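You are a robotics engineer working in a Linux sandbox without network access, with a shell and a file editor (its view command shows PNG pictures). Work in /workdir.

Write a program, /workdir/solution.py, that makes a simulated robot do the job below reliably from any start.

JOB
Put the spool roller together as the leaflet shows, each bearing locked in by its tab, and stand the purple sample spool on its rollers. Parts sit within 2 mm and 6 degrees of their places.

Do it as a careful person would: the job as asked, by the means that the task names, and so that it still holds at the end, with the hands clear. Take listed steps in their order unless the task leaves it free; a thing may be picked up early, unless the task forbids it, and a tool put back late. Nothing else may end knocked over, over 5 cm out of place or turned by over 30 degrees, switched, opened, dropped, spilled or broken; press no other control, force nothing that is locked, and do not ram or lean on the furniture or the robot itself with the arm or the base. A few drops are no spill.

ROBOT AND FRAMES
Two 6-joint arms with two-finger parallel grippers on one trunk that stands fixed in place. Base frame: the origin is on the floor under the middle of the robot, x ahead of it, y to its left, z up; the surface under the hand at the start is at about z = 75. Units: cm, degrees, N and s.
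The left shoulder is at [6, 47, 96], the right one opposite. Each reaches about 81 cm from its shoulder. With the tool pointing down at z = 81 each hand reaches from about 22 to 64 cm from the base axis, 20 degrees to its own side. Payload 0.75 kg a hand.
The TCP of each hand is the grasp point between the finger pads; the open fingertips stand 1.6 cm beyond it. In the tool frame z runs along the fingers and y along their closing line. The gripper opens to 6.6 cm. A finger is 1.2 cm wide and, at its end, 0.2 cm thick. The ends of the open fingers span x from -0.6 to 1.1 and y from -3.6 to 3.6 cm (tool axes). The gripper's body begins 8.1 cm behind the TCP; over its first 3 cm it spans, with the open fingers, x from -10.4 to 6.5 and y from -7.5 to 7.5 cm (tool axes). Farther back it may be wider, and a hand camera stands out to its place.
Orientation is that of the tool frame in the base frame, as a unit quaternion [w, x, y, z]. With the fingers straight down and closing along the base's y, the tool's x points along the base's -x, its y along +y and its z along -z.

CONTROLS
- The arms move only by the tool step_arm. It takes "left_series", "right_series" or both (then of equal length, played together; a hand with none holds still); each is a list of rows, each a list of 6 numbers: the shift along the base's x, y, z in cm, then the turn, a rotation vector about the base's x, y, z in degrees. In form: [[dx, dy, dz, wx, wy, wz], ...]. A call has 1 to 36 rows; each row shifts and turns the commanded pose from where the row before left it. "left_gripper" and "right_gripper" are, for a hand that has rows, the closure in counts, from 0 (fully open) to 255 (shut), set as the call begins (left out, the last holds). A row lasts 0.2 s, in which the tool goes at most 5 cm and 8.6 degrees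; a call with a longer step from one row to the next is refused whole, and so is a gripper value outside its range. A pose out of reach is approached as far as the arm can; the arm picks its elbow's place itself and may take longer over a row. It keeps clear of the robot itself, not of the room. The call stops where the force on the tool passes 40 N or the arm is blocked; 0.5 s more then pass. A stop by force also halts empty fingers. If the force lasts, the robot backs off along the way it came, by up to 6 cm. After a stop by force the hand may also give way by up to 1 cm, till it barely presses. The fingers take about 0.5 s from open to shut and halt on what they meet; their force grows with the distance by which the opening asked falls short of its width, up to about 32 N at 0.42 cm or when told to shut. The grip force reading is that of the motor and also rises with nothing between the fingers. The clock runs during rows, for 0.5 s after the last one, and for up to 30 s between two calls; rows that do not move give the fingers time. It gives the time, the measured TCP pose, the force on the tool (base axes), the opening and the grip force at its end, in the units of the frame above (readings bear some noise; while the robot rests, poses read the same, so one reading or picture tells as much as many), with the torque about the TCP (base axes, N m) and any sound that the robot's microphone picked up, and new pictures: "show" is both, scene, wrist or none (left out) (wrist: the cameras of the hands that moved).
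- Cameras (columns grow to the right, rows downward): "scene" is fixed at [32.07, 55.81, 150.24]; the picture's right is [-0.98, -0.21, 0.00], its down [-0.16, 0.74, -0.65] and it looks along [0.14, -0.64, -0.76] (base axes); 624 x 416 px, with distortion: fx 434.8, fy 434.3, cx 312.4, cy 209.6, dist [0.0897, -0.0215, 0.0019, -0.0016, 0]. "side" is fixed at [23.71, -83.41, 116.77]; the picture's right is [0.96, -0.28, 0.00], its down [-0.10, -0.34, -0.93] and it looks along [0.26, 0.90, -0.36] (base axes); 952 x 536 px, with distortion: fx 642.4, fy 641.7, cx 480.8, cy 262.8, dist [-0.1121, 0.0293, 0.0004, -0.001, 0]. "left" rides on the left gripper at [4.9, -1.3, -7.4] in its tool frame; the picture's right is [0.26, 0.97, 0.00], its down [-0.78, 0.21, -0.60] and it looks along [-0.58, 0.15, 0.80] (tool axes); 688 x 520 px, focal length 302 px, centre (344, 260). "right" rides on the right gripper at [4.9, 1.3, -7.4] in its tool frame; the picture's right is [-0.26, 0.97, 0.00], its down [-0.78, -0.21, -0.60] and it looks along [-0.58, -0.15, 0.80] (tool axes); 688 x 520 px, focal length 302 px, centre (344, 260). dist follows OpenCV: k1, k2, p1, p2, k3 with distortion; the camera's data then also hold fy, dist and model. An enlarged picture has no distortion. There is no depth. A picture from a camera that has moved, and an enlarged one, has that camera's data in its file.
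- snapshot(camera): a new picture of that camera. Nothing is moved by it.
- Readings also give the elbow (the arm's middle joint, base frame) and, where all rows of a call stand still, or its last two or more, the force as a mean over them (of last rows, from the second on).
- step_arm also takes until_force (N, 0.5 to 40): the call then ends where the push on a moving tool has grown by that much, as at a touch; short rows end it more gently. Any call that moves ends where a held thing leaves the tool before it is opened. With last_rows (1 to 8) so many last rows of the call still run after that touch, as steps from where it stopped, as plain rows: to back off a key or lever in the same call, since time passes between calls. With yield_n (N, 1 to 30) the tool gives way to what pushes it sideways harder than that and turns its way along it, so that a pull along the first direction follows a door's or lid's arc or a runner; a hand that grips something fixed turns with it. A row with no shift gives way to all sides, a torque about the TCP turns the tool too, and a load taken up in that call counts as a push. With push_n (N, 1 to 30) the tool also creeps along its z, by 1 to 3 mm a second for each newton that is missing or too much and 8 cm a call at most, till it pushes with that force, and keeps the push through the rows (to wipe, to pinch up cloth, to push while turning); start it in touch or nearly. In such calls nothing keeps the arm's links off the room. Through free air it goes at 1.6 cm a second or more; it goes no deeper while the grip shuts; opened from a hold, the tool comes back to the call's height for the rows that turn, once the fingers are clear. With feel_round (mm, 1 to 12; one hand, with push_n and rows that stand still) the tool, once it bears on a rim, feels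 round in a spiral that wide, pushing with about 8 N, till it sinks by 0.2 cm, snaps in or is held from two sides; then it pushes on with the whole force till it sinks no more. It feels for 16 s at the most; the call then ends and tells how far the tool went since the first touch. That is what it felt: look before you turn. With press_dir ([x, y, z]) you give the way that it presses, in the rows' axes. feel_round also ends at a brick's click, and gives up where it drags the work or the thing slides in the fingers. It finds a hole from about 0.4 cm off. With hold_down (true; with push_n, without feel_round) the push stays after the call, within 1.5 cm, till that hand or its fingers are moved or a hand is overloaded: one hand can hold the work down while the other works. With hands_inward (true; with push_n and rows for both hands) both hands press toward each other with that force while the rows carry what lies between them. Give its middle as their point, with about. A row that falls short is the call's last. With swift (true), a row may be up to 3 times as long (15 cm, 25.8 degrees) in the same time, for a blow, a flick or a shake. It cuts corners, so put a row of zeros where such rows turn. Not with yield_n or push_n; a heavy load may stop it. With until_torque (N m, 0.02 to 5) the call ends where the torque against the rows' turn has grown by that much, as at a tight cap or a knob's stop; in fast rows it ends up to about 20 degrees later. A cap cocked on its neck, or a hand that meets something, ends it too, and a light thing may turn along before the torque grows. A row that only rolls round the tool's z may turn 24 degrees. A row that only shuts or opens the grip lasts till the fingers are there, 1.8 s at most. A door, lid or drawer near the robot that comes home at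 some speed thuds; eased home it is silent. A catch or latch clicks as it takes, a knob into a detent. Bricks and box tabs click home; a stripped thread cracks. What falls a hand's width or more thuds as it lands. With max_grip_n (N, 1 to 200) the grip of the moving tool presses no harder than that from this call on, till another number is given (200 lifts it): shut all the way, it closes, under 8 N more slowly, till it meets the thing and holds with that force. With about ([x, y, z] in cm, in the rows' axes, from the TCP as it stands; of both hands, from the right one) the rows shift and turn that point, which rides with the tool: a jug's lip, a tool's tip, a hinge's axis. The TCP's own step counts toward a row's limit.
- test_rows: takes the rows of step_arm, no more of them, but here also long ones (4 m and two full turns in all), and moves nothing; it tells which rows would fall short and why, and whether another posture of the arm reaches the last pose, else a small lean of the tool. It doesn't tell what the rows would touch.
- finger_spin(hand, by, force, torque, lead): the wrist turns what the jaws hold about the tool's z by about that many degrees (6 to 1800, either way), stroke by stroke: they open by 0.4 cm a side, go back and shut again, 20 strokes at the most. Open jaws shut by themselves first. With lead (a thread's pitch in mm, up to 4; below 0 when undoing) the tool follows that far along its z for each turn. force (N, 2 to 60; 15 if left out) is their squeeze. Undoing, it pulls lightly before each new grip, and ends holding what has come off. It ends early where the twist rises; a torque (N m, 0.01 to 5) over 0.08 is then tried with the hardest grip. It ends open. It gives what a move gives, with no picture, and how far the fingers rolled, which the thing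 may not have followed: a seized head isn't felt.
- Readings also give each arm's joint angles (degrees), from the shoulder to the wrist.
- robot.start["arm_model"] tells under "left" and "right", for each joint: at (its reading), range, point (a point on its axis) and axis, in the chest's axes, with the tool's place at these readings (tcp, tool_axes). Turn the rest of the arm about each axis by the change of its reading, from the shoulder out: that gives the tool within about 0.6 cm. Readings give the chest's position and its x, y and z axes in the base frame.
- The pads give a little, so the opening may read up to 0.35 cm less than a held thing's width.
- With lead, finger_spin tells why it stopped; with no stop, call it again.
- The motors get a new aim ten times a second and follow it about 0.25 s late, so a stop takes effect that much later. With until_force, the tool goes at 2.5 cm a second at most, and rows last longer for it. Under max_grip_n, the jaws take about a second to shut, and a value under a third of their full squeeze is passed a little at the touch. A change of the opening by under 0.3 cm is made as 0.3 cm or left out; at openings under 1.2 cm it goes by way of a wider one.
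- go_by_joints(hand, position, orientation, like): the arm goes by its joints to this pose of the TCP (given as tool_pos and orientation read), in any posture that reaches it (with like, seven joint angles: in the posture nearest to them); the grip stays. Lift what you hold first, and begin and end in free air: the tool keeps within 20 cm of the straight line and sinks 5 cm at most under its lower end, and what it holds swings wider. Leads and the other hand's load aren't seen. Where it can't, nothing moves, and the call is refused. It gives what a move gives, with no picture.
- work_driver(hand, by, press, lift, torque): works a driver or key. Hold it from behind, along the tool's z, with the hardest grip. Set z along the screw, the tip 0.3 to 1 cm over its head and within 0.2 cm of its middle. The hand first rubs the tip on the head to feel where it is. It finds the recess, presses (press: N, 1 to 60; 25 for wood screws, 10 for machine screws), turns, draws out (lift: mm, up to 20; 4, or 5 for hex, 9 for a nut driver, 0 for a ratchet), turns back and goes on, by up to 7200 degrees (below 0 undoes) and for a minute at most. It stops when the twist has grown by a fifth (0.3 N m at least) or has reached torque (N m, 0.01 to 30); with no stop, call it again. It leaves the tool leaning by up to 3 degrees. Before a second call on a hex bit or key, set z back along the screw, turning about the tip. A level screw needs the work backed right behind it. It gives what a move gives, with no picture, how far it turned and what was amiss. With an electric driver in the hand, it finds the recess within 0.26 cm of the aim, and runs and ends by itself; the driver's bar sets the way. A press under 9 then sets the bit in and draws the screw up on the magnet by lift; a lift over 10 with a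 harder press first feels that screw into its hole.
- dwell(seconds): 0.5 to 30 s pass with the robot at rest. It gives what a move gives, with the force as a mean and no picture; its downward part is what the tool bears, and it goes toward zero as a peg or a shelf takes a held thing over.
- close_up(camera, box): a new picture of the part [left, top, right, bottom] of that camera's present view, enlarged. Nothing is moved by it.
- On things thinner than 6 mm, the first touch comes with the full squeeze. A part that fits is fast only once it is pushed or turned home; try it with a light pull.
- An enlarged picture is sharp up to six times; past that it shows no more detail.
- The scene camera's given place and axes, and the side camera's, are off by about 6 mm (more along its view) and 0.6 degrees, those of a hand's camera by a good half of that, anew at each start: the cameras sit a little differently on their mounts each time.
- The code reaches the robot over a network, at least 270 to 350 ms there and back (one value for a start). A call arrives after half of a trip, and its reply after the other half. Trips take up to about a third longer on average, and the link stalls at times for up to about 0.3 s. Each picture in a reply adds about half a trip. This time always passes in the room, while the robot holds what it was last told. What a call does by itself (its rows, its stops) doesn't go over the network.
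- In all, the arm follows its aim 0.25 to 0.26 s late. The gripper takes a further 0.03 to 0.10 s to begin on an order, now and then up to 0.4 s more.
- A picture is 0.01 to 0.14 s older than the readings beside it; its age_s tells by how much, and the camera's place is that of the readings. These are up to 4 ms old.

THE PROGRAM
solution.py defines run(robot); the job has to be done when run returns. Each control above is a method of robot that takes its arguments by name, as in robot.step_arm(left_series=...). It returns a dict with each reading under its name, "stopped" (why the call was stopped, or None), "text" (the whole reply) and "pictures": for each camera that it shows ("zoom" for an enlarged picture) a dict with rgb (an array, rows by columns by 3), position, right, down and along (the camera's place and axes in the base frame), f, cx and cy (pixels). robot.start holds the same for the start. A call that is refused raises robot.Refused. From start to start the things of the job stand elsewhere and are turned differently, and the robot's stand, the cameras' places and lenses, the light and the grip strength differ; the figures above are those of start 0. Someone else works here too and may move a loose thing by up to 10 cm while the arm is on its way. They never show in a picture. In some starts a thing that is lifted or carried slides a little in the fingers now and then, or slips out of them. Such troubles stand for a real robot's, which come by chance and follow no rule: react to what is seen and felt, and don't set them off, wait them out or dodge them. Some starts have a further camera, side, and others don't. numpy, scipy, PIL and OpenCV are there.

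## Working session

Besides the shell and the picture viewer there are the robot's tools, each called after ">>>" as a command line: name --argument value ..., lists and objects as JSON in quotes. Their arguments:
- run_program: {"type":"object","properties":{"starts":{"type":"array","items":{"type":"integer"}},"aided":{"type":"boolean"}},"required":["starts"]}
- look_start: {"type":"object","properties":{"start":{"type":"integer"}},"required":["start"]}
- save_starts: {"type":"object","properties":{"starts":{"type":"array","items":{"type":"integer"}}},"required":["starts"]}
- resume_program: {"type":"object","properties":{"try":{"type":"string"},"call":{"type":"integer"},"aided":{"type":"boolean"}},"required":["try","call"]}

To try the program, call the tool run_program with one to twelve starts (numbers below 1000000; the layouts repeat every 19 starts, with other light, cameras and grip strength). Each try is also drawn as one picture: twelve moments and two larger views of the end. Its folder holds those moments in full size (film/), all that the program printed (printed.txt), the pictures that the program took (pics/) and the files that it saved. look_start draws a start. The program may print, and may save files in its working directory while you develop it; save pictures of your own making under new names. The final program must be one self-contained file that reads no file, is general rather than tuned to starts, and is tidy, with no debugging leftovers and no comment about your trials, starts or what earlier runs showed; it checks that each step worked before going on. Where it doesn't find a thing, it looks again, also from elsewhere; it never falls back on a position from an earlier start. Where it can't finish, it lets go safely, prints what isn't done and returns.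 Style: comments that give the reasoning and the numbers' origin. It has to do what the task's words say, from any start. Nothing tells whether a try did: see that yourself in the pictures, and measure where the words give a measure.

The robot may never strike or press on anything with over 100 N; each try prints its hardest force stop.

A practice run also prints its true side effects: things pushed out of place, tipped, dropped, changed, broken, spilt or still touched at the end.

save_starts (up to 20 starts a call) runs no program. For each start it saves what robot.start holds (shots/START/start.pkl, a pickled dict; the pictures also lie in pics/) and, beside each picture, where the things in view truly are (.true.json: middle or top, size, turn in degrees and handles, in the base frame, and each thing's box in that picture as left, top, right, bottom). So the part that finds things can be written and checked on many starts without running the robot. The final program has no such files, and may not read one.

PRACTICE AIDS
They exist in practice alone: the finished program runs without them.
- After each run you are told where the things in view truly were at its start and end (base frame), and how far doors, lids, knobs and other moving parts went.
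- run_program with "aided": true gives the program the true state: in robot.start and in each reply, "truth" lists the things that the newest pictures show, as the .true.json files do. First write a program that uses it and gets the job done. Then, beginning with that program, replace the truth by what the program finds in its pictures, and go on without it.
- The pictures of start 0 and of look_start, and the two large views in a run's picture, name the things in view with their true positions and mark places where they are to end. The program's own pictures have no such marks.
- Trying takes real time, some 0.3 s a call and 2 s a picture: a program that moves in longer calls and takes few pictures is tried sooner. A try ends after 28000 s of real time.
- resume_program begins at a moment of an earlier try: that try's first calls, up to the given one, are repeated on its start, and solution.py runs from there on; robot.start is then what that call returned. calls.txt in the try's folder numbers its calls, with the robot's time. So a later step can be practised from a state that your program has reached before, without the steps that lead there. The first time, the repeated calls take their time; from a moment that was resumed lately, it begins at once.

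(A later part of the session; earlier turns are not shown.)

```bash
cd /workdir/dev; cat src/30_arm.py src/40_vision.py
```

```text
UPPER_ARM, FOREARM, HAND = 30.594, 30.0, 20.0
ELBOW_BEND = 11.31
DOWN = np.diag([-1.0, 1.0, -1.0])
OPEN, PAD_X = 6.6, 0.35
PAD = np.array([PAD_X, 0, 1.2])
VIEW, FOCAL = np.array([688, 520]), 302.3
STIFFNESS = np.array([43, 265, 227, 78, 37, 10.4]) * 100 * RAD
DEAD_BAND = np.array([0.2, 0.72, 0.43, 0.1, 0.1, 0.3])
WEIGHT = np.array([[0, 0, 0, 0], [1.0, 0.46, 0.09, 0], [0, 0.62, 0, 0], [0, 0, 0.63, 0], [0, 0, 0.52, 0], [0, 0, 0, -0.23]])


class Stopped(Exception):
    """A move ended early."""


def play(orders, gap=None):
    """Send joint aims, a row each, to one arm or to both: orders is {arm: aims}."""
    rows = {arm: arm.rows(aims) for arm, aims in orders.items()}
    grips = {} if gap is None else {arm.name + '_gripper': round(255 * (1 - min(gap, OPEN) / OPEN)) for arm in orders}
    first = next(iter(orders))
    for i in range(0, len(rows[first]), 36):
        reply = first.robot.step_arm(**{arm.name + '_series': rows[arm][i:i + 36] for arm in orders}, **grips)
        for arm, aims in orders.items():
            arm.read(reply)
            arm.aim = aims[:i + 36][-1]
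        if reply['stopped']:
            for arm in orders:
                arm.take_aim()
            raise Stopped(reply['stopped'])
        # Friction alone shows as up to 15 N, and no step here needs more than 10 N besides.
        if max(norm(arm.force) for arm in orders) > 28:
            raise Stopped('the hand presses on something')


class Arm:
    """One arm, moved in true poses: its readings are corrected by what its camera has seen."""

    def __init__(self, robot, name):
        self.robot, self.name = robot, name
        self.side = 1 if name == 'left' else -1
        self.shoulder = np.array([6.0, 47.0 * self.side, 96.0])
        self.signs = np.array([-self.side, 1, 1, -self.side, 1, -self.side])
        self.read(robot.start)
        self.aim, self.way = self.q.copy(), np.zeros(6)
        self.sag, self.empty_sag = np.zeros(6), np.zeros(6)
        self.held, self.hold, self.grasp = None, None, None
        self.drawn_mount = inv(self.read_pose) @ camera_pose(robot.start['pictures'][name])
        self.set_errors(np.zeros(18))

    def set_errors(self, errors):
        """Offsets of the six joints, of the arm's foot (a nudge) and of the camera on its mount."""
        self.errors = errors
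        self.foot = nudge(pose(at=self.shoulder), errors[6:12]) @ pose(at=-self.shoulder)
        self.mount = nudge(self.drawn_mount, errors[12:])

    def links(self, q):
        """The tool's pose by the drawing, with each joint's axis and a point on it."""
        a = q * self.signs
        turned = rot((0, 0, a[0]))
        forearm = turned @ rot((0, a[1] + a[2], 0))
        rolled = forearm @ rot((0, 0, a[3]))
        R = rolled @ rot((0, a[4], 0)) @ rot((0, 0, a[5]))
        elbow = self.shoulder + UPPER_ARM * (turned @ rot((0, a[1] + ELBOW_BEND, 0)))[:, 2]
        wrist = elbow + FOREARM * forearm[:, 2]
        axes = np.array([UP, turned[:, 1], turned[:, 1], forearm[:, 2], rolled[:, 1], R[:, 2]])
        points = np.array([self.shoulder, self.shoulder, elbow, wrist, wrist, wrist])
        return pose(R, wrist + HAND * R[:, 2]), axes * self.signs[:, None], points

    def solve(self, T, least_bend=0.0):
        """The joint angles (elbow up) of a pose by the drawing; the arm stretches out if too far."""
        x, y, z = T[:3, 3] - HAND * T[:3, 2] - self.shoulder
        cos = (x * x + y * y + z * z - UPPER_ARM ** 2 - FOREARM ** 2) / (2 * UPPER_ARM * FOREARM)
        bend = max(least_bend * RAD, math.acos(min(1.0, max(-1.0, cos))))
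        heading = math.atan2(y, x)
        rise = math.atan2(math.hypot(x, y), z) - math.atan2(
            FOREARM * math.sin(bend), UPPER_ARM + FOREARM * math.cos(bend))
        M = (rot((0, 0, heading / RAD)) @ rot((0, (rise + bend) / RAD, 0))).T @ T[:3, :3]
        q = np.array([heading, rise, bend, math.atan2(M[1, 2], M[0, 2]),
                      math.acos(min(1.0, max(-1.0, M[2, 2]))), math.atan2(M[2, 1], -M[2, 0])])
        return q / RAD * self.signs + [0, -ELBOW_BEND, ELBOW_BEND, 0, 0, 0]

    def tool_at(self, q):
        return self.foot @ self.links(q + self.errors[:6])[0]

    def joints_for(self, T):
        return self.solve(inv(self.foot) @ T, 15) - self.errors[:6]

    def room(self, T):
        """By how many degrees the joints keep inside their working ranges at this pose."""
        q = self.joints_for(T)
        stretch = norm(T[:3, 3] - HAND * T[:3, 2] - carry(self.foot, self.shoulder))
        return min(np.min(q - [-60, -60, 0, -110, 18, -168]), np.min([130, 67, 160, 110, 121, 168] - q),
                   6 * (59.8 - stretch))

    @property
    def tool(self):
        return self.tool_at(self.q)

    def read(self, reply):
        w, *v = reply[self.name + '_orientation']
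        turn = unit(np.array(v)) * 2 * math.atan2(norm(v), w) / RAD
        self.read_pose = pose(turn, reply[self.name + '_tool_pos'])
        self.q = self.solve(self.read_pose)
        self.gap = reply[self.name + '_finger_gap']
        self.force = np.array(reply[self.name + '_contact_force'])
        self.reply = reply

    def rows(self, aims):
        poses = [self.links(q)[0] for q in [self.aim, *aims]]
        return [apart(b, a).tolist() for a, b in zip(poses, poses[1:])]

    def take_aim(self):
        """Give the arm its own pose as its aim, so that the aim is known again."""
        self.aim, self.way = self.q.copy(), np.zeros(6)
        self.read(self.robot.go_by_joints(hand=self.name, position=list(self.reply[self.name + '_tool_pos']),
                                          orientation=list(self.reply[self.name + '_orientation'])))

    def droop(self, q):
        """How far the aims must lead the joints to carry the arm's weight."""
        T, axes, points = self.links(q)
        levers = np.array([unit(points[2] - points[1]), unit(points[3] - points[2]), T[:3, 2], T[:3, 0]])
        return self.sag + (axes * (WEIGHT @ np.cross(levers, UP))).sum(1)

    def take_up_slack(self, way, aim):
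        """The aim, moved across each joint's dead band to the side that the joint is to go."""
        before, self.way = self.way, np.clip(way, -1, 1)
        return aim + DEAD_BAND * (self.way - before)

    def pressing(self, T, force, rows=3):
        """Aims that lead to T and beyond it by as much as makes the soft joints push with that force."""
        q = self.joints_for(T)
        _, axes, points = self.links(q)
        bend = np.cross(axes, carry(T, PAD) - points) @ force / STIFFNESS
        start = self.take_up_slack((q - self.q) / 0.1 + bend / DEAD_BAND, self.aim)
        goal = q + self.droop(q) + bend + DEAD_BAND * self.way
        return [start + (goal - start) * i / rows for i in range(rows + 1)]

    def press(self, force):
        play({self: self.pressing(self.tool, force)})

    def follow(self, path, speed=2.5, rest=2, learn=0.25, gap=None):
        """Move through joint angles in free air, at most speed cm a row, and learn the sag."""
        aims, before, last = [], self.q, self.aim
        for q in path:
            ready = self.take_up_slack((q - before) / 0.1, last)
            if not aims and speed <= 1.5:
                # Else the joints would set off one by one, and the hand stray by up to 4 mm.
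                aims, last = [ready], ready
            goal = q + self.droop(q) + DEAD_BAND * self.way
            step = apart(self.links(goal)[0], self.links(last)[0])
            n = math.ceil(max(norm(step[:3]) / speed, np.abs(goal - last).max() / (2.4 * speed),
                              norm(step[3:]) / 6.5, 1e-6))
            aims += [last + (goal - last) * (i + 1) / n for i in range(n)]
            start, before, last = before, q, goal
        play({self: aims + [last] * rest}, gap)
        slack = self.aim - self.q - self.droop(self.q)
        if learn and np.abs(slack).max() > 4:
            self.take_aim()
            raise Stopped(f'the {self.name} arm is held back')
        moved = np.abs(self.q - start) > 0.12
        expected = np.where(moved, DEAD_BAND * np.sign(self.q - start), np.clip(slack, -DEAD_BAND, DEAD_BAND))
        self.sag += (slack - expected) * learn

    def line(self, T, start=None):
        """Joint angles along the straight way to T."""
        start = self.tool if start is None else start
        step = apart(T, start)
        n = math.ceil(max(norm(step[:3]) / 2.0, norm(step[3:]) / 5, 1e-6))
        return [self.joints_for(nudge(start, step * (i + 1) / n)) for i in range(n)]

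    def move(self, T, **options):
        self.follow(self.line(T), **options)

    def glide(self, *poses, speed=0.25):
        """Move slowly through these poses, on a way where the tool may touch something."""
        path = [q for a, b in zip((self.tool, *poses), poses) for q in self.line(b, a)]
        self.follow(path, speed, rest=1, learn=0)

    def settle(self, T, point=PAD):
        """Correct until a point of the tool is where it would be at T; the joints scatter by 1 mm."""
        for _ in range(3):
            if norm((carry(self.tool, point) - carry(T, point)) * [1, 1, 0.6]) < 0.1:
                break
            self.follow([self.joints_for(T)], rest=1)

    def grip(self, gap):
        play({self: [self.aim] * 4}, gap)

    def take_up(self, thing, grasp, hold):
        """Note that the hand has a thing, at the pose hold in the tool's axes."""
        self.held, self.grasp, self.hold, self.empty_sag = thing, grasp, hold, self.sag.copy()

    def put_off(self):
        """Note that the hand bears its thing no more."""
        self.held.T, self.held, self.sag = self.tool @ self.hold, None, self.empty_sag

    def fingers(self, T=None, gap=None):
        """The fingers as (shape, pose), with the tool at T."""
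        T, gap = self.tool if T is None else T, self.gap if gap is None else gap
        return [(shape, T @ pose(at=(0, side * gap / 2, 0))) for side, shape in FINGERS.items()]

    def bulk(self, T):
        """The gripper's body and the forearm as (shape, pose), with the tool at T."""
        _, axes, points = self.links(self.joints_for(T) + self.errors[:6])
        along = unit(points[3] - points[2])
        forearm = self.foot @ pose(np.array([np.cross(axes[2], along), axes[2], along]).T, points[2])
        return [(PALM, T), (FOREARM_BODY, forearm)]

    def load(self, T):
        return [(self.held.shape, T @ self.hold)] if self.held else []

    def body(self, T, gap):
        return self.fingers(T, gap) + self.bulk(T) + self.load(T)

    def sight(self, point, turn, tilt):
        """A way from point to the camera: tilt off the vertical, and turned inward from the way to the shoulder."""
        x, y, _ = self.shoulder - point
        return rot((0, 0, math.atan2(y, x) / RAD + self.side * turn)) @ rot((0, tilt, 0)) @ UP

    def picture(self, point=None, radius=None):
        """A picture of the whole view, or an enlarged one of that radius round a point."""
        if point is None:
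            reply = self.robot.snapshot(camera=self.name)
        else:
            x, y, z = carry(inv(self.tool @ self.mount), point)
            z = max(z, 1.0)
            half = VIEW / 2 * np.clip(radius * FOCAL / z / (VIEW[1] / 2), 1 / 6, 1)
            middle = np.clip(VIEW / 2 + np.array([x, y]) * FOCAL / z, half, VIEW - half)
            reply = self.robot.close_up(camera=self.name, box=[round(v) for v in (*(middle - half), *(middle + half))])
        raw, = reply['pictures'].values()
        # The arm creeps a little between calls; the camera's given place tells how far.
        self.q = self.solve(camera_pose(raw) @ inv(self.drawn_mount))
        return Picture(raw, self.tool @ self.mount, self.fingers() + self.load(self.tool))


LOOSE = spread([0.5, 0.5, 0.4, 6, 6, 6])
ORANGE, GREEN, BLUE, PURPLE = (4, 32), (100, 155), (205, 247), (247, 305)


def camera_pose(raw):
    return pose(rotvec(np.array([raw['right'], raw['down'], raw['along']], float).T), raw['position'])


class View:
    """What a hand camera sees from a pose; f and centre are those of the picture, in pixels."""

    def __init__(self, camera, f=FOCAL, centre=VIEW / 2):
        self.camera, self.f, self.centre = camera, f, centre

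    def project(self, points):
        p = carry(inv(self.camera), points)
        return p[..., :2] / np.maximum(p[..., 2:], 0.1) * self.f + self.centre

    def rays(self, pixels):
        flat = (np.asarray(pixels) - self.centre) / self.f
        return np.concatenate([flat, np.ones(flat.shape[:-1] + (1,))], -1) @ self.camera[:3, :3].T

    def on_level(self, pixels, z):
        rays = self.rays(pixels)
        return self.camera[:3, 3] + rays * (z - self.camera[2, 3]) / np.minimum(rays[..., 2:], -1e-3)

    def scale(self, point):
        """Pixels a centimetre at that place."""
        return self.f / max(1.0, (point - self.camera[:3, 3]) @ self.camera[:3, 2])

    def hidden(self, points, others):
        hidden = np.zeros(len(points), bool)
        for shape, T in others:
            back = inv(T)
            hidden |= shape.hides(carry(back, self.camera[:3, 3]), carry(back, points))
        return hidden

    def outline(self, shape, T, others=(), most=2000):
        """The edge points in view, their pixels and the edges' normals in the picture."""
        points, tangents, outward = (a[::1 + len(a) // most] for a in shape.edges(carry(inv(T), self.camera[:3, 3])))
        outside, ahead, points = (carry(T, p) for p in (points + 0.03 * outward, points + 1e-3 * tangents, points))
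        pixels = self.project(points)
        along = self.project(ahead) - pixels
        # An edge that points at the camera has no direction to speak of.
        seen = np.linalg.norm(along, axis=1) > 0.25e-3 * self.scale(carry(T, shape.centre))
        seen &= (pixels > 3).all(1) & (pixels < VIEW - 4).all(1)
        seen[seen] = ~self.hidden(outside[seen], [(shape, T), *others])
        return points[seen], pixels[seen], unit(along[seen])[:, ::-1] * [-1, 1]

    def in_view(self, shape, T, others):
        """The share of the shape's outline that is in the picture and not hidden by others."""
        points, _, outward = shape.edges(carry(inv(T), self.camera[:3, 3]))
        points = carry(T, (points + 0.03 * outward)[::3])
        points = points[~self.hidden(points, [(shape, T)])]
        pixels = self.project(points)
        share = np.mean((pixels > 3).all(1) & (pixels < VIEW - 4).all(1) & ~self.hidden(points, others))
        if shape.face is None:
            return share
        # Seen edge on, a bearing is a mirror between two lines; its face shows well from 25 degrees on.
        return share * min(1.0, abs(T[:3, :3] @ shape.face @ unit(T[:3, 3] - self.camera[:3, 3])) / 0.42)


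class Picture(View):
    """A hand camera's picture, with the camera's true pose and the fingers in front of it."""

    def __init__(self, raw, camera, fingers):
        super().__init__(camera, raw['f'], np.array([raw['cx'], raw['cy']]))
        self.rgb, self.fingers = raw['rgb'], fingers
        # The root evens out the contrast of edges on dark and on bright things.
        self.image = np.sqrt(self.rgb.astype(np.float32) + 4)

    def steps(self, pixels, normals, reach, kind):
        """Places and strengths of the colour steps along each normal, within reach pixels."""
        offsets = np.arange(-reach, reach + 1.0)
        lines = pixels[:, None] + offsets[:, None] * normals[:, None] - 0.5
        along = (normals[:, ::-1] * [1, -1])[:, None]
        profile = sum(cv2.remap(self.image, (lines + k * along).astype(np.float32), None, cv2.INTER_LINEAR,
                                borderMode=cv2.BORDER_REPLICATE) for k in (-1.7, 0, 1.7)) / 3
        slope = np.linalg.norm(gaussian_filter1d(profile, 1.0, axis=1, order=1, mode='nearest'), axis=2)
        left, middle, right = slope[:, :-2], slope[:, 1:-1], slope[:, 2:]
        exact = 0.5 * (left - right) / np.minimum(left - 2 * middle + right, -1e-6)
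        peak = (middle > left) & (middle >= right) & (middle > 0.07)
        strengths = np.minimum(middle, 0.8) * peak
        if kind and kind.colour in (GREEN, BLUE):
            # Where a small part's colour ends, it is the part's edge and not one behind it.
            inside = cv2.remap(self.colour(kind), lines.astype(np.float32), None, cv2.INTER_LINEAR)
            inside = np.pad(inside, ((0, 0), (2, 2)), 'edge')
            strengths *= 1 + 1.5 * np.abs(inside[:, 6:] - inside[:, :-6])
        return offsets[1:-1] + np.clip(exact, -0.5, 0.5), strengths

    def fit(self, shape, T, cov, others=(), reach=10.0, kind=None):
        """Lay the shape's edges on the picture's, with T and cov as what is known beforehand.

        Gives the pose, what the picture tells of it (an information matrix) and the share of
        the edge points that lie on an edge.
        """
        known, prior = T, np.linalg.inv(cov)
        info, share = np.zeros((6, 6)), 0.0
        for width in np.geomspace(reach, 1.2, 2 + round(2.5 * math.log(reach))):
            points, pixels, normals = self.outline(shape, T, others)
            if len(points) < 12:
                return T, np.zeros((6, 6)), 0.0
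            p = carry(inv(self.camera), points)
            pull = np.c_[normals, -(normals * p[:, :2]).sum(1) / p[:, 2]] * self.f / p[:, 2:]
            pull = pull @ self.camera[:3, :3].T
            J = np.c_[pull, np.cross(points - T[:3, 3], pull) * RAD]
            places, strengths = self.steps(pixels, normals, int(2.5 * width) + 3, kind)
            off, step, rows = apart(T, known), np.zeros(6), np.arange(len(J))
            for _ in range(5):
                weights = strengths * np.exp(-0.5 * ((places - (J @ step)[:, None]) / width) ** 2)
                best = weights.argmax(1)
                weight, place = weights[rows, best] / width ** 2, places[rows, best]
                info = J.T @ (J * weight[:, None])
                step = np.linalg.solve(info + prior, J.T @ (weight * place) - prior @ off)
            T = nudge(T, step)
            share = np.mean((np.abs(place - J @ step) < 1.5) & (strengths[rows, best] > 0.1))
        return T, info, share

    @functools.lru_cache(8)
    def maps(self, kind, shrink):
        """How well the picture shows an edge in each of eight directions, and the kind's colour."""
        small = cv2.resize(self.image, None, fx=shrink, fy=shrink, interpolation=cv2.INTER_AREA)
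        dx, dy = (cv2.Sobel(small, cv2.CV_32F, a, 1 - a) / 8 for a in (1, 0))
        maps = []
        for turn in np.arange(8) * np.pi / 8:
            across = np.linalg.norm(dx * math.cos(turn) + dy * math.sin(turn), axis=2)
            along = np.linalg.norm(dx * math.sin(turn) - dy * math.cos(turn), axis=2)
            edge = np.clip((across - 1.2 * along) / 0.35, 0, 1)
            maps.append(cv2.blur(cv2.dilate(edge, np.ones((3, 3))), (3, 3)) - 0.5 * cv2.blur(edge, (15, 15)))
        maps.append(cv2.resize(self.colour(kind), small.shape[1::-1], interpolation=cv2.INTER_AREA))
        return np.array(maps, np.float32)

    @functools.lru_cache(8)
    def colour(self, kind):
        """Where the picture has the colour of this kind of part, from 0 to 1."""
        smooth = cv2.blur(self.rgb, (3, 3))
        hue, saturation, value = cv2.split(cv2.cvtColor(smooth, cv2.COLOR_RGB2HSV_FULL).astype(np.float32))
        if kind.colour == 'black':
            return np.float32(value < 0.55 * np.percentile(value, 85))
        if kind.colour == 'white':
            # The bench and the trays are yellowish, whatever the camera's colour cast.
            blue, bright = (smooth[..., 2] + 12.0) / (smooth[..., 1] + 12.0), value > 0.5 * np.percentile(value, 85)
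            return np.float32(np.clip((blue - np.median(blue[bright])) / 0.05, 0, 1) * bright * (saturation < 90))
        if kind.colour == 'red':
            # A seal is so dark in the shade that only a lead of red over equal green and blue is left.
            red, green, blue = cv2.split(smooth.astype(np.float32))
            return np.clip((red - green - 1.5 * np.abs(green - blue) - 1) / (0.35 * red + 4), 0, 1)
        low, high = kind.colour
        # Glare pales a face. Orange gets no allowance for that: the floor of the room is a pale orange.
        least = 110 - 0.25 * value * (kind.colour != ORANGE)
        return np.float32(((hue * 360 / 256 - low) % 360 < high - low) & (saturation > least) & (value > 20))

    def spots(self, kind, T, others=()):
        """The pixels at which a part at T must show its colour."""
        points = carry(T, kind.spots)
        pixels = self.project(points[~self.hidden(points, [*others] + [(kind.shape, T)] * kind.painted)])
        return pixels[((pixels > 0) & (pixels < VIEW - 1)).all(1)]

    def coloured(self, kind, T, others=(), unseen=0.0):
        x, y = self.spots(kind, T, others).astype(int).T
        return self.colour(kind)[y, x].mean() if len(x) > 2 else unseen

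    def spill(self, kind, T, others):
        """How much of a band 1.5 mm outside the part's silhouette has its colour too."""
        _, pixels, normals = self.outline(kind.shape, T, others, 300)
        width = max(3.0, 0.15 * self.scale(carry(T, kind.shape.centre)))
        band = np.vstack([pixels + width * normals, pixels - width * normals])
        band = band[((band > 0) & (band < VIEW - 1)).all(1)]
        alike = [(kind.shape, T), *self.fingers] + [body for body in others if body[0] is kind.shape]
        x, y = band[~self.hidden(self.camera[:3, 3] + 99 * self.rays(band), alike)].astype(int).T
        return self.colour(kind)[y, x].sum() / (len(x) + 1)

    def merit(self, kind, fit, others):
        """How good a fit is: edges alone can't tell a face of a part from the whole of it."""
        T, _, share = fit
        return share + 0.3 * self.coloured(kind, T, others) - 0.5 * self.spill(kind, T, others)

    def search(self, kind, poses, reach, others=()):
        """These poses with scores, each shifted by up to reach cm to where edges and colour agree."""
        shape = kind.shape
        scale = self.scale(carry(poses[0], shape.centre))
        shrink = min(1.0, 1.25 ** round(math.log(kind.detail / scale, 1.25)))
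        maps = self.maps(kind, shrink)
        r = math.ceil(reach * scale * shrink)
        limit = np.array(maps.shape[:0:-1]) - 1
        windows = np.lib.stride_tricks.sliding_window_view(np.pad(maps, ((0, 0), (r, r), (r, r))),
                                                           (2 * r + 1, 2 * r + 1), axis=(1, 2))
        found = []
        for T in poses:
            _, pixels, normals = self.outline(shape, T, others, 250)
            spots = self.spots(kind, T, others)
            if len(pixels) < 25:
                continue
            ways = np.round(np.arctan2(normals[:, 1], normals[:, 0]) / (np.pi / 8)).astype(int) % 8
            (x, y), (u, v) = (np.clip(p * shrink, 0, limit).astype(int).T for p in (pixels, spots))
            score = windows[ways, y, x].sum(0) / (len(x) + 8) + 0.5 * windows[8, v, u].sum(0) / (len(u) + 1)
            shift = (np.array(np.unravel_index(score.argmax(), score.shape)[::-1]) - r) / shrink
            middle = carry(T, shape.centre)
            found.append((score.max(), shifted(T, self.on_level(self.project(middle) + shift, middle[2]) - middle)))
        return sorted(found, key=lambda f: -f[0])

    def candidates(self, kind):
        """The pixels at which such a part is likely: where its colour gathers."""
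        height = TRAY_FLOOR + kind.height / 2
        scale = self.scale(self.on_level(self.centre, height))
        amount = cv2.GaussianBlur(self.colour(kind), (0, 0), min(25.0, 0.25 * kind.shape.radius * scale))
        pixels = []
        for _ in range(120):
            y, x = np.unravel_index(amount.argmax(), amount.shape)
            if amount[y, x] < kind.least_colour:
                break
            pixels.append(np.array([x, y]))
            size = kind.shape.radius * self.scale(self.on_level(pixels[-1], height))
            cv2.circle(amount, (int(x), int(y)), max(3, int(0.9 * size)), 0, -1)
        return pixels

    def best_fit(self, kind, starts, cov, others):
        """The best fit from several poses. The size of a thing tells its distance only to about 1 %."""
        shape, fits = kind.shape, []
        for T in starts:
            width = np.clip(0.3 * self.scale(carry(T, shape.centre)), 4, 14)
            fits.append(self.fit(shape, T, cov, others, width, kind))
        T, info, share = max(fits, key=lambda fit: self.merit(kind, fit, others))
        sight = np.r_[carry(T, shape.centre) - self.camera[:3, 3], 0, 0, 0]
        return T, blurred(info, spread([0.01] * 3 + [0.1] * 3) + np.outer(sight, sight) * 0.01 ** 2), share

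    def match(self, kind, poses, reach, others, tries=4):
        """Search round these poses and fit the best few."""
        found = [T for _, T in self.search(kind, poses, reach, self.fingers)[:tries]]
        return self.best_fit(kind, found + poses[:1], LOOSE, others)

    def shows(self, kind, T, share, others, view):
        """Whether a fit is to be believed: by its edges, its colour and how much of the part is in view."""
        return (share >= SURE and self.in_view(kind.shape, T, others) >= view
                and self.coloured(kind, T, others) >= (0.25 if kind.painted else 0.45)
                and (kind.colour not in (GREEN, BLUE) or self.spill(kind, T, others) < 0.2))
```

```bash
cd /workdir/dev; cat src/50_kinds.py src/60_calib.py src/70_cell.py
```

```text
class Kind:
    """A kind of part: its shape, its colour and the ways in which it can rest on a floor."""

    def __init__(self, name, shape, rests, colour, detail, spots=None, least_colour=0.3):
        self.name, self.shape, self.colour, self.detail = name, shape, colour, detail
        self.least_colour, self.height = least_colour, shape.high[2] - shape.low[2]
        # The colour shows at spots on the surface or, if the part is all of that colour, throughout.
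        grid = np.random.default_rng(0).uniform(shape.low, shape.high, (1000, 3))
        self.inside = grid[shape.distance(grid) < -0.05][:60]
        self.painted = spots is not None
        self.spots = spots if self.painted else self.inside
        self.rests = []
        for turn, period in rests:
            points = carry(pose(turn), shape.skin)
            self.rests.append((pose(turn, -np.r_[(rot(turn) @ shape.centre)[:2], points[:, 2].min()]), period))

    def settled(self, T, floor):
        """The pose nearest to T in which the part rests on that floor."""
        up = T[:3, :3] @ min((rest[2, :3] for rest, _ in self.rests), key=lambda up: angle(up, T[2, :3]))
        T = about(carry(T, self.shape.centre), unit(np.cross(up, UP)) * angle(up, UP)) @ T
        return shifted(T, UP * (floor - carry(T, self.shape.points)[:, 2].min()))

    def overlaps(self, T, bodies):
        """Whether the part at T would share much of its room with one of the bodies."""
        return any(np.mean(shape.distance(carry(inv(U) @ T, self.inside)) < 0) > 0.3 for shape, U in bodies)

    def poses(self, place, step=12, rests=None):
        return [pose((0, 0, yaw), place) @ rest for rest, period in self.rests[:rests] for yaw in np.arange(0, period, step)]


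FRAME = Kind('frame', frame_shape(), [((0, 0, 0), 360), ((90, 0, 0), 360), ((-90, 0, 0), 360)], ORANGE, 7)
ROLLER = Kind('roller', roller_shape(), [((0, 0, 0), 180)], 'white', 9)
BEARING = Kind('bearing', bearing_shape(), [((0, 0, 0), 180), ((90, 0, 0), 1)], 'red', 18,
               np.vstack([lift('y', polygon(0, 0.76, 16), y) for y in (-0.36, 0.36)]), 0.04)
TAB = Kind('tab', tab_shape(), [((79.3, 0, 0), 360), ((0, 0, 0), 180), ((180, 0, 0), 180)], BLUE, 12)
GUIDE = Kind('guide', guide_shape(), [((0, 0, 0), 180), ((0, 90, 0), 360), ((84, 0, 0), 360)], GREEN, 12)
SPOOL = Kind('spool', spool_shape(), [((0, 0, 0), 180), ((90, 0, 0), 1)], PURPLE, 5,
             np.vstack([lift('y', polygon(0, 5.75, 24), y) for y in (-1.4, 0, 1.4)]))
BASE = Kind('base', base_shape(), [((0, 0, 0), 360)], 'black', 6)
FRAME_HOLDER = holder_shape(5.25, 0.6, 0.3, 0.8)
TRAY, TRAY_Y = tray_shape(), 13.02
SURE = 0.7
PARTS = {FRAME: 2, SPOOL: 1, BASE: 1, TAB: 4, GUIDE: 1, ROLLER: 2, BEARING: 4}
# What is fixed on a tray: (shape, x, y), from the holder of its frame, with y toward the tray's middle.
ON_BOTH = [(FRAME_HOLDER, 0, 0), (TRAY, 0, TRAY_Y), (rails_shape(0.85, 1.25, 3.5, 0.25), 6.2, 9.02),
           *[(holder_shape(0.8, 0.37, 0.3, 0.35), x, 6.02) for x in (0, -5)],
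           *[(holder_shape(1.53, 0.18, 0.3, 0.8), x, 10.82) for x in (0, -5.5)]]
FIXTURES = [[(shape, pose(at=(x * side, y, 0))) for shape, x, y in ON_BOTH + [own]]
            for side, own in ((1, (holder_shape(0.57, 0.68, 0.28, 0.67), 0, 21.02)),
                              (-1, (rails_shape(2.35, 2.85, 3.0, 0.5), 0, 21.82)))]


def grasp_pose(point, closing, ahead, depth):
    """The tool's pose with the middle of its pads on point and its tips depth beyond that."""
    R = np.array([np.cross(closing, ahead), closing, ahead]).T
    return pose(R, point - R @ (PAD_X, 0, 1.6 - depth))


Grasp = collections.namedtuple('Grasp', 'pose width gap cost')


def fan(point, closing, width, depth, leans, cost=0.0, slacks=(0.9, 0.5), ahead=-UP, flipped=0.0):
    """Grasps on one pair of faces that lean about the closing line, the camera on either side."""
    return [Grasp(grasp_pose(np.array(point), m * closing, rot(closing * lean) @ ahead, depth), width, width + slack,
                  cost + 1.5 * i + flipped * (m < 0))
            for lean in leans for m in (1, -1) for i, slack in enumerate(slacks)]


GRASPS = {
    BASE: fan((0, 0, 1.0), Y, 6.06, 0.3, (0, -15, 15), 0, [0.54]) + fan((0, 0, 1.15), Y, 6.06, 0.25, (-30, 30, -42, 42), 0, [0.54]),
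    FRAME: fan((0, 0, 4.4), Y, 1.13, 0.55, [0], 0, [1.2]) + fan((0, 0, 4.75), Y, 1.13, 0.45, (-12, 12), 0.5, [1.2])
    + [g for x in (-1.45, 1.45) for g in fan((x, 0.31, 4.5), Y, 1.76, 0.6, (-35, -20, 20, 35), 1.5, [1.2])]
    + [g for x in (-4.3, 4.3) for g in fan((x, 0, 4.7), X, 1.78, 0.35, (-45, 45), 6, [0.4])],
    ROLLER: fan((0, 0, 0), X, 1.8, 0.45, (0, 12, 24, 36)),
    BEARING: fan((0, 0.5, 0), X, 2.2, 0.35, (-25, -32), flipped=5) + fan((0, 0.4, 0), X, 2.2, 0.25, (-45, -55), 2)
    + fan((0, 0, 0.5), Y, 0.7, 0.3, [0], 1) + fan((0, 0.15, 0), X, 2.2, 0.3, (-90, -75), 3),
    TAB: fan((0, 0, 3.1), X, 2.2, 0.35, (0, 15)) + fan((0, 0, 3.25), X, 2.2, 0.25, (30, 40, 50, 60))
    + fan((0, 0, 3.35), X, 2.2, 0.25, (75, 90, 105, 120)) + fan((0, 0, 3.0), Y, 1.2, 0.4, (0, 15, 30), 0.3)
    + [g for lean in (-35, -20, 0, 20, 35) for g in fan((0.3 * np.sign(lean), 0.17 + 0.5 * abs(math.sin(lean * RAD)), 3.0), UP, 1.2, 0, [lean], 2, [1.0], -Y)],
    GUIDE: fan((0, 0, 3.75), X, 1.0, 0.6, (0, 15, 30, 45)) + fan((0, 0, 3.6), Y, 2.0, 0.35, (0, 15, 30, 45), 1),
    SPOOL: fan((0, 0, 5.4), Y, 5.0, 0.9, (0, 15, 30, 42), 0, [1.6]),
}
FLIPS = [np.eye(4), pose((0, 0, 180))]
SPINS = [pose((0, spin, 0)) @ flip for spin in range(-180, 180, 12) for flip in FLIPS]
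TURNS = {BASE: FLIPS[:1], FRAME: FLIPS[:1], ROLLER: SPINS, BEARING: SPINS, TAB: FLIPS, GUIDE: FLIPS, SPOOL: FLIPS}


class Thing:
    """A part at pose T. Once it is built in, seat is its pose on the base."""

    def __init__(self, kind, T):
        self.kind, self.shape, self.T, self.seat = kind, kind.shape, T, None
        self.tried = []

    @property
    def centre(self):
        return carry(self.T, self.shape.centre)


def joined(kind, members):
    """Several (shape, pose) as a kind of their own, to be sought by the colour of kind."""
    group = copy.copy(kind)
    group.shape = Group(members)
    group.spots = np.vstack([np.zeros((0, 3))] + [carry(T, kind.spots) for shape, T in members if shape is kind.shape])
    return group


ERROR_SIGMAS = np.array([1.5, 1, 1, 2.5, 2.5, 2, 0.6, 0.6, 1.0, 0.4, 0.4, 0.4, 0.25, 0.25, 0.3, 0.4, 0.4, 0.4])


def swing(axes, points, place):
    """The nudges, as columns, that a degree about each of these axes gives to a thing at place."""
    return np.vstack([np.cross(axes, place - points).T * RAD, np.transpose(axes)])


class Calibration:
    """Finds both arms' errors from many views of things that stand still (least squares)."""

    def __init__(self, arms):
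        self.arms = arms
        self.marks, self.views = [], []

    def add_mark(self, T):
        """A thing whose height and tilt are known, as it rests on a floor."""
        self.marks.append([T, T])
        return len(self.marks) - 1

    def add_view(self, arm, mark, camera, T, info, slack):
        """Note a fit; mark None stands for the arm's own fingers, which belong at its tool."""
        back = np.kron(np.eye(2), camera[:3, :3])
        self.views.append((arm, arm.q.copy(), mark, inv(camera) @ T, back.T @ blurred(info, slack) @ back))

    def solve(self):
        """Gives each view's misfit, in deviations."""
        sigmas = np.r_[ERROR_SIGMAS, ERROR_SIGMAS, [9, 9, 0.03, 0.4, 0.4, 20] * len(self.marks)]
        for _ in range(4):
            off = np.concatenate([arm.errors for arm in self.arms] + [apart(*mark) for mark in self.marks])
            A, b, misfits = np.diag(sigmas ** -2.0), -off / sigmas ** 2, []
            for arm, q, mark, seen, info in self.views:
                tool, axes, points = arm.links(q + arm.errors[:6])
                tool = arm.foot @ tool
                camera = tool @ arm.mount
                T, J = camera @ seen, np.zeros((6, len(sigmas)))
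                mine = J[:, 18 * self.arms.index(arm):]
                mine[:3, 12:15] = tool[:3, :3]
                mine[:, 15:18] = swing(tool[:3, :3].T, camera[:3, 3], T[:3, 3])
                if mark is not None:
                    mine[:, :6] = swing(axes, points, T[:3, 3])
                    mine[:3, 6:9] = np.eye(3)
                    mine[:, 9:12] = swing(np.eye(3), arm.shoulder, T[:3, 3])
                    J[:, 36 + 6 * mark:42 + 6 * mark] = -np.eye(6)
                miss = apart(T, tool if mark is None else self.marks[mark][0])
                turn = np.kron(np.eye(2), camera[:3, :3])
                weight = turn @ info @ turn.T
                misfits.append(math.sqrt(max(0, miss @ weight @ miss) / 6))
                weight = weight / (1 + (misfits[-1] / 2) ** 2)
                A += J.T @ weight @ J
                b -= J.T @ weight @ miss
            step = np.linalg.solve(A, b)
            for i, arm in enumerate(self.arms):
                arm.set_errors(arm.errors + step[18 * i:18 * i + 18])
            for mark, move in zip(self.marks, step[36:].reshape(-1, 6)):
                mark[0] = nudge(mark[0], move)
        return np.array(misfits)


class Failed(Exception):
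    """A step did not work."""


class Bench:
    """Both arms and what is known of the things on the bench: moving, looking and finding."""

    def __init__(self, robot):
        self.robot = robot
        self.arms = self.left, self.right = Arm(robot, 'left'), Arm(robot, 'right')
        self.things, self.trays, self.walls = [], [], [(STAND, np.eye(4))]

    def all(self, kind):
        return [thing for thing in self.things if thing.kind is kind]

    def other(self, arm):
        return self.right if arm is self.left else self.left

    def bodies(self, *without):
        skip = [*without] + [arm.held for arm in self.arms]
        fixtures = [(shape, tray @ T) for tray, members in zip(self.trays, FIXTURES) for shape, T in members]
        return [(t.shape, t.T) for t in self.things if t not in skip] + fixtures + self.walls

    def floor(self, point, kind):
        """The height of what lies under such a part at a point: the base, a tray, or else the bench."""
        if kind is not BASE and any(np.abs(carry(inv(base.T), point)[:2]).max() < 6.5 for base in self.all(BASE)):
            return TABLE + BASE_TOP
        inside = [np.abs(carry(inv(tray), point)[:2] - (0, TRAY_Y)) < (10, 16.5) for tray in self.trays]
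        return TRAY_FLOOR if not self.trays or np.all(inside, axis=1).any() else TABLE

    def front(self):
        """The trays' near edge; the bench ends 2 cm before it."""
        return min([tray[0, 3] for tray in self.trays] or [23]) - 10.2

    def travel(self, arm, goal, alone=True):
        """Go up, across by the joints and down to goal, no higher than clearance needs; an empty hand opens."""
        other = self.other(arm)
        if alone and norm(other.tool[:2, 3] - goal[:2, 3]) < 45:
            self.park(other)
        start, others = arm.tool, self.bodies() + other.body(other.tool, other.gap)
        gap, ways = arm.gap if arm.held else OPEN, []
        for height in min(start[2, 3], goal[2, 3]) + np.array([0, 2, 4, 7, 10, 14, 19, 25]):
            high_start, high_goal = (shifted(T, UP * max(0, height - T[2, 3])) for T in (start, goal))
            a, b = arm.joints_for(high_start), arm.joints_for(high_goal)
            n = math.ceil(max(np.abs(b - a).max() / 8, norm(high_goal[:3, 3] - high_start[:3, 3]) / 2, 1))
            path = arm.line(high_start) if high_start[2, 3] > start[2, 3] else []
            path += [a + (b - a) * (i + 1) / n for i in range(n)]
            path += arm.line(goal, high_goal) if high_goal[2, 3] > goal[2, 3] else []
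            short = 0.0
            for T in map(arm.tool_at, path):
                # The arm trails its aim by a good centimetre at speed; near the ends it is slow.
                wanted = min(1.5, 0.3 * norm(T[:3, 3] - start[:3, 3]), 0.3 * norm(T[:3, 3] - goal[:3, 3]))
                short += wanted - clearance(arm.body(T, gap), others, wanted) if wanted > 0.1 else 0
            ways.append((short, path))
            if short < 0.01:
                break
        arm.follow(min(ways, key=lambda way: way[0])[1], 3.0 if arm.held else 4.0, rest=3, gap=None if arm.held else OPEN)

    def park(self, arm):
        goal = pose(DOWN, (27, 36 * arm.side, 103))
        if norm(arm.tool[:3, 3] - goal[:3, 3]) > 3:
            self.travel(arm, goal, alone=False)

    def view(self, arm, target, way, distance):
        """Bring the camera to about that way from target, which then shows just past the fingertips.

        Gives False if the arm can't.
        """
        eye = arm.mount[:3, 3]
        line = unit(np.array([PAD_X, 0, 6.0]) - eye)
        poses = []
        for yaw, pitch, roll in itertools.product(range(-180, 180, 20), range(-30, 51, 10), (-25, 0, 25)):
            R = rot((0, 0, yaw)) @ rot((0, -pitch, 0)) @ rot((roll, 0, 0)) @ DOWN
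            T = pose(R, target - R @ (eye + line * distance))
            off = angle(-R @ line, way)
            if off < 35 and T[2, 3] > TABLE + 10:
                poses.append((off + 0.1 * abs(roll) + 0.04 * np.abs(arm.joints_for(T) - arm.q).max(), T))
        others = self.bodies()
        for _, T in sorted(poses, key=lambda p: p[0]):
            if arm.room(T) > 2 and clearance(arm.body(T, OPEN), others, 3) >= 3:
                self.travel(arm, T)
                return True
        return False

    def blockers(self, arm, picture, *without):
        """What may hide a thing from this arm's camera."""
        other = self.other(arm)
        return picture.fingers + self.bodies(*without) + other.body(other.tool, other.gap)

    def rested(self, kind, picture, fit, others):
        """A pose seen, made exact by the floor that the part rests on, unless it leans on something."""
        T, info, share = fit
        middle = carry(T, kind.shape.centre)
        resting = kind.settled(T, self.floor(middle, kind))
        fused, misfit = fuse(resting, spread([2, 2, 0.07, 1, 1, 20]), T, info)
        if misfit < 4:
            return fused
        low = carry(resting, kind.shape.centre)
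        resting = shifted(resting, picture.on_level(picture.project(middle), low[2]) - low)
        fitted, _, fitting = picture.fit(kind.shape, resting, spread([0.3, 0.3, 0.003, 0.1, 0.1, 5]), others, 6, kind)
        as_good = fitting > share - 0.08 and picture.shows(kind, fitted, fitting, others, 0.35) and not kind.overlaps(fitted, others)
        return fitted if as_good or middle[2] < low[2] - 0.5 else T

    def look(self, arm, thing, reach, picture=None):
        """Find a loose thing again within reach of where it was, from where the arm is."""
        kind = thing.kind
        picture = picture or arm.picture(thing.centre, kind.shape.radius + 0.3 + reach)
        others = self.blockers(arm, picture, thing)
        guesses = [about(thing.centre, (0, 0, yaw)) @ T for yaw in (0, -10, 10)
                   for T in (thing.T, kind.settled(thing.T, self.floor(thing.centre, kind)))]
        T, _, share = fit = picture.match(kind, guesses, reach, others)
        if not picture.shows(kind, T, share, others, 0.35):
            return False
        thing.T = self.rested(kind, picture, fit, others)
        return True

    def look_round(self, arm, thing):
        """Find a thing again, and its tray and neighbours, which the fingers have to pass."""
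        picture = arm.picture(thing.centre, thing.shape.radius + 4)
        for i, members in enumerate(FIXTURES):
            if norm(carry(self.trays[i], (0, TRAY_Y, 0)) - thing.centre) < 15:
                holders = joined(TAB, [member for member in members if member[0] is not TRAY])
                others = picture.fingers + [(t.shape, t.T) for t in self.things]
                T, info, share = picture.match(holders, self.trays[i:i + 1], 0.8, others, 1)
                if share > 0.6:
                    self.trays[i] = level(fuse(self.trays[i], spread([0.4, 0.4, 0.05, 0.3, 0.3, 1]), T, info)[0], TRAY_FLOOR)
        for near in self.things:
            if near is not thing and near.seat is None and norm(near.centre - thing.centre) < thing.shape.radius + near.shape.radius + 2:
                self.look(arm, near, 0.8, picture)
        return self.look(arm, thing, 1.2)

    def vantage(self, arm, T, shape, U, enough, *without):
        """T, or a pose beside it, from which the camera sees enough of a shape at U past fingers and load."""
        others, gap, seen = self.bodies(), arm.gap if arm.held else OPEN, []
        for by in [(0, 0, 0)] + [(*p, r / 3) for r in (3, 6, 9) for p in polygon(0, r, 8)]:
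            V = shifted(T, by)
            if not seen or (arm.room(V) > 0 and clearance(arm.body(V, gap), others, 0.7) >= 0.7):
                hiding = arm.fingers(V, gap) + arm.load(V) + self.bodies(*without)
                seen.append((View(V @ arm.mount).in_view(shape, U, hiding), V))
                if seen[-1][0] > enough:
                    break
        return max(seen, key=lambda s: s[0])[1]

    def recognise(self, arm, kind, poses, reach):
        """Take an enlarged picture of a likely place, and note the part if it is there."""
        picture = arm.picture(carry(poses[0], kind.shape.centre), kind.shape.radius + reach)
        others = self.blockers(arm, picture)
        T, _, share = fit = picture.match(kind, poses, reach, others)
        if kind is BASE and share > 0.6:
            # Only the square hole tells the base's two ends apart.
            T, _, share = fit = picture.best_fit(kind, [T @ pose((0, 0, a)) for a in (0, 90, 180, 270)], LOOSE, others)
        if not picture.shows(kind, T, share, others, 0.55 if kind is BEARING else 0.65):
            return None
        if kind is BEARING and picture.spill(kind, T, others) > 0.28:
            return None
        T = self.rested(kind, picture, fit, others) if self.trays else T
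        # A part that lines up with a known one of its kind is that one, seen again.
        beyond = 2 * carry(T, kind.inside) - picture.camera[:3, 3]
        if (picture.hidden(beyond, [(t.shape, t.T) for t in self.all(kind)]).mean() > 0.35
                or kind.overlaps(T, [(t.shape, t.T) for t in self.things])):
            return None
        self.things.append(Thing(kind, T))
        return self.things[-1]

    def scan(self, arm, target, kinds, radius=13):
        """Look for the missing parts of these kinds in a picture round target."""
        picture = arm.picture(target, radius)
        hands = self.blockers(arm, picture, *self.things)
        for kind in self.missing(kinds):
            for pixel in picture.candidates(kind):
                floor = self.floor(picture.on_level(pixel, TABLE + BASE_TOP + kind.height / 2), kind)
                middle = picture.on_level(pixel, floor + kind.height / 2)
                # The floor of the room, in front of the bench, is reddish too.
                if (not self.missing([kind]) or middle[0] < self.front() - 2 or norm((middle - target)[:2]) > radius
                        or picture.hidden(middle[None], [(t.shape, t.T) for t in self.things] + hands)[0]):
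                    continue
                others = self.blockers(arm, picture)
                T, _, share = picture.match(kind, kind.poses((*middle[:2], floor)), 0.6 * kind.shape.radius + 0.4, others)
                if (share > 0.55 and picture.in_view(kind.shape, T, others) > 0.3
                        and picture.coloured(kind, T, others) > (0.1 if kind.painted else 0.45)):
                    poses = kind.poses((*carry(T, kind.shape.centre)[:2], floor))
                    self.recognise(arm, kind, [T] + poses, 0.3 * kind.shape.radius + 0.5)

    def missing(self, kinds=PARTS):
        return [kind for kind in kinds if len(self.all(kind)) < PARTS[kind]]

    def hunt(self, kinds, targets, radius=13, distance=30, rounds=4):
        """Look at these places, from a new side in each round, till no part of these kinds is missing."""
        for turn, target in itertools.product(range(rounds), targets):
            if not self.missing(kinds):
                break
            for arm in sorted(self.arms, key=lambda arm: (bool(arm.held), norm(target - arm.shoulder))):
                if self.view(arm, target, arm.sight(target, (-45, 135, 10, 80)[turn], 25), distance):
                    self.scan(arm, target, kinds, radius)
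                    break
        return not self.missing(kinds)

    def find_again(self, thing):
        """Hunt for a thing that is not where it was: there first, then in wider and wider rings."""
        self.things.remove(thing)
        middle, known = np.r_[thing.centre[:2], TABLE + 1], list(self.things)
        for radius, count in ((0, 1), (9, 4), (20, 8)):
            targets = [middle + np.r_[p, 0] for p in polygon(0, radius, count)]
            if self.hunt([thing.kind], targets, rounds=2):
                found = min((t for t in self.things if t not in known), key=lambda t: norm(t.centre - middle))
                thing.T = found.T
                self.things[self.things.index(found)] = thing
                return
        raise Failed(f'a {thing.kind.name} is not to be found')

    def calibrate(self):
        """Find the two frames, and from many views of them what each arm's readings are off by."""
        targets = [np.array([x, y, TABLE + 3.0]) for x, y in ((42, 14), (42, -18), (50, 0), (34, 0), (42, 28), (42, -32))]
        if not self.hunt([FRAME], targets, radius=22, distance=40):
            raise Failed('the two side frames are not to be found')
        frames = sorted(self.all(FRAME), key=lambda frame: -frame.centre[1])
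        calibration, marks = Calibration(self.arms), {}
        # Eight views with the hand turned and tilted in all ways fix an arm's errors; a view of
        # the other arm's frame then puts both arms into the same world.
        own = ((0, 30, 24), (50, 20, 19), (100, 40, 26), (75, 5, 22), (30, 50, 24), (-20, 10, 30), (-70, 25, 22), (-120, 10, 20))
        for arm, frame, views in ((self.left, frames[0], own), (self.right, frames[1], own),
                                  (self.right, frames[0], ((0, 35, 36), (-30, 40, 40))),
                                  (self.left, frames[1], ((0, 35, 36), (-30, 40, 40)))):
            good = 0
            for turn, tilt, distance in views * 2:
                if good == len(views):
                    break
                if not self.view(arm, frame.centre, arm.sight(frame.centre, -turn, tilt), distance):
                    continue
                reach = 3.5 if good < 2 else 1.2
                picture = arm.picture(frame.centre, 5.3 + reach)
                others = picture.fingers + [(FRAME_HOLDER, frame.T)] * (good >= 2)
                turned = [about(frame.centre, (0, 0, yaw)) @ frame.T for yaw in (-10, -5, 0, 5, 10)]
                T, _, share = picture.match(FRAME, turned, reach, picture.fingers, 3)
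                T, info, share = picture.fit(FRAME.shape, T, spread([1, 1, 1, 4, 4, 4]),
                                             picture.fingers + [(FRAME_HOLDER, T)], 5)
                if share < SURE:
                    before = frame.centre
                    self.find_again(frame)
                    if norm(frame.centre - before) > (4 if good < 2 else 1):
                        marks.pop(frame, None)
                    continue
                if frame not in marks:
                    marks[frame] = calibration.add_mark(FRAME.settled(T, TRAY_FLOOR))
                calibration.add_view(arm, marks[frame], picture.camera, T, info, spread([0.015] * 3 + [0.08] * 3))
                calibration.solve()
                for thing, mark in marks.items():
                    thing.T = calibration.marks[mark][0]
                good += 1
                if views is own and good in (6, 8):
                    self.view_fingers(arm, calibration, 3.0 if good == 6 else OPEN)
            if good < len(views) // 2:
                raise Failed(f'the {arm.name} camera has too few good views of a frame')
        self.trays = [level(frame.T, TRAY_FLOOR) for frame in frames]
        self.walls.append((CLUTTER, pose(at=(max(tray[0, 3] for tray in self.trays), 0, 0))))

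    def view_fingers(self, arm, calibration, gap):
        """The fingertips in the picture tell where the camera sits on the hand."""
        if gap < OPEN:
            arm.grip(gap)
        picture = arm.picture(carry(arm.tool, (0.3, 0, 0.6)), max(2.4, 0.375 * gap + 1))
        T, info, share = picture.fit(fingertips_shape(arm.gap), arm.tool, spread([0.15] * 3 + [0.4] * 3), reach=12)
        if share > 0.8:
            calibration.add_view(arm, None, picture.camera, T, info, spread([0.01, 0.01, 0.03, 0.4, 0.4, 0.4]))
            calibration.solve()

    def survey(self):
        """Find all parts that are missing: on the trays, and the base between them."""
        between = (self.trays[0][:3, 3] + self.trays[1][:3, 3]) / 2
        for tray in self.trays[::-1]:
            self.hunt(PARTS, [carry(tray, (0, y, 1)) for y in (21, 9)], rounds=1)
        self.hunt([BASE], [between + (x, y, 1) for x, y in ((6, 0), (14, 0), (6, 7), (6, -7))], 18, 34)
        targets = [carry(tray, (0, y, 1)) for tray in self.trays[::-1] for y in (10, 22)]
        if not self.hunt(PARTS, targets):
            self.hunt(PARTS, [t + (x, 0, 0) for t in [between] + targets for x in (-9, 9)], rounds=2)
        if self.missing():
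            raise Failed('not to be found: ' + ', '.join(kind.name for kind in self.missing()))
```

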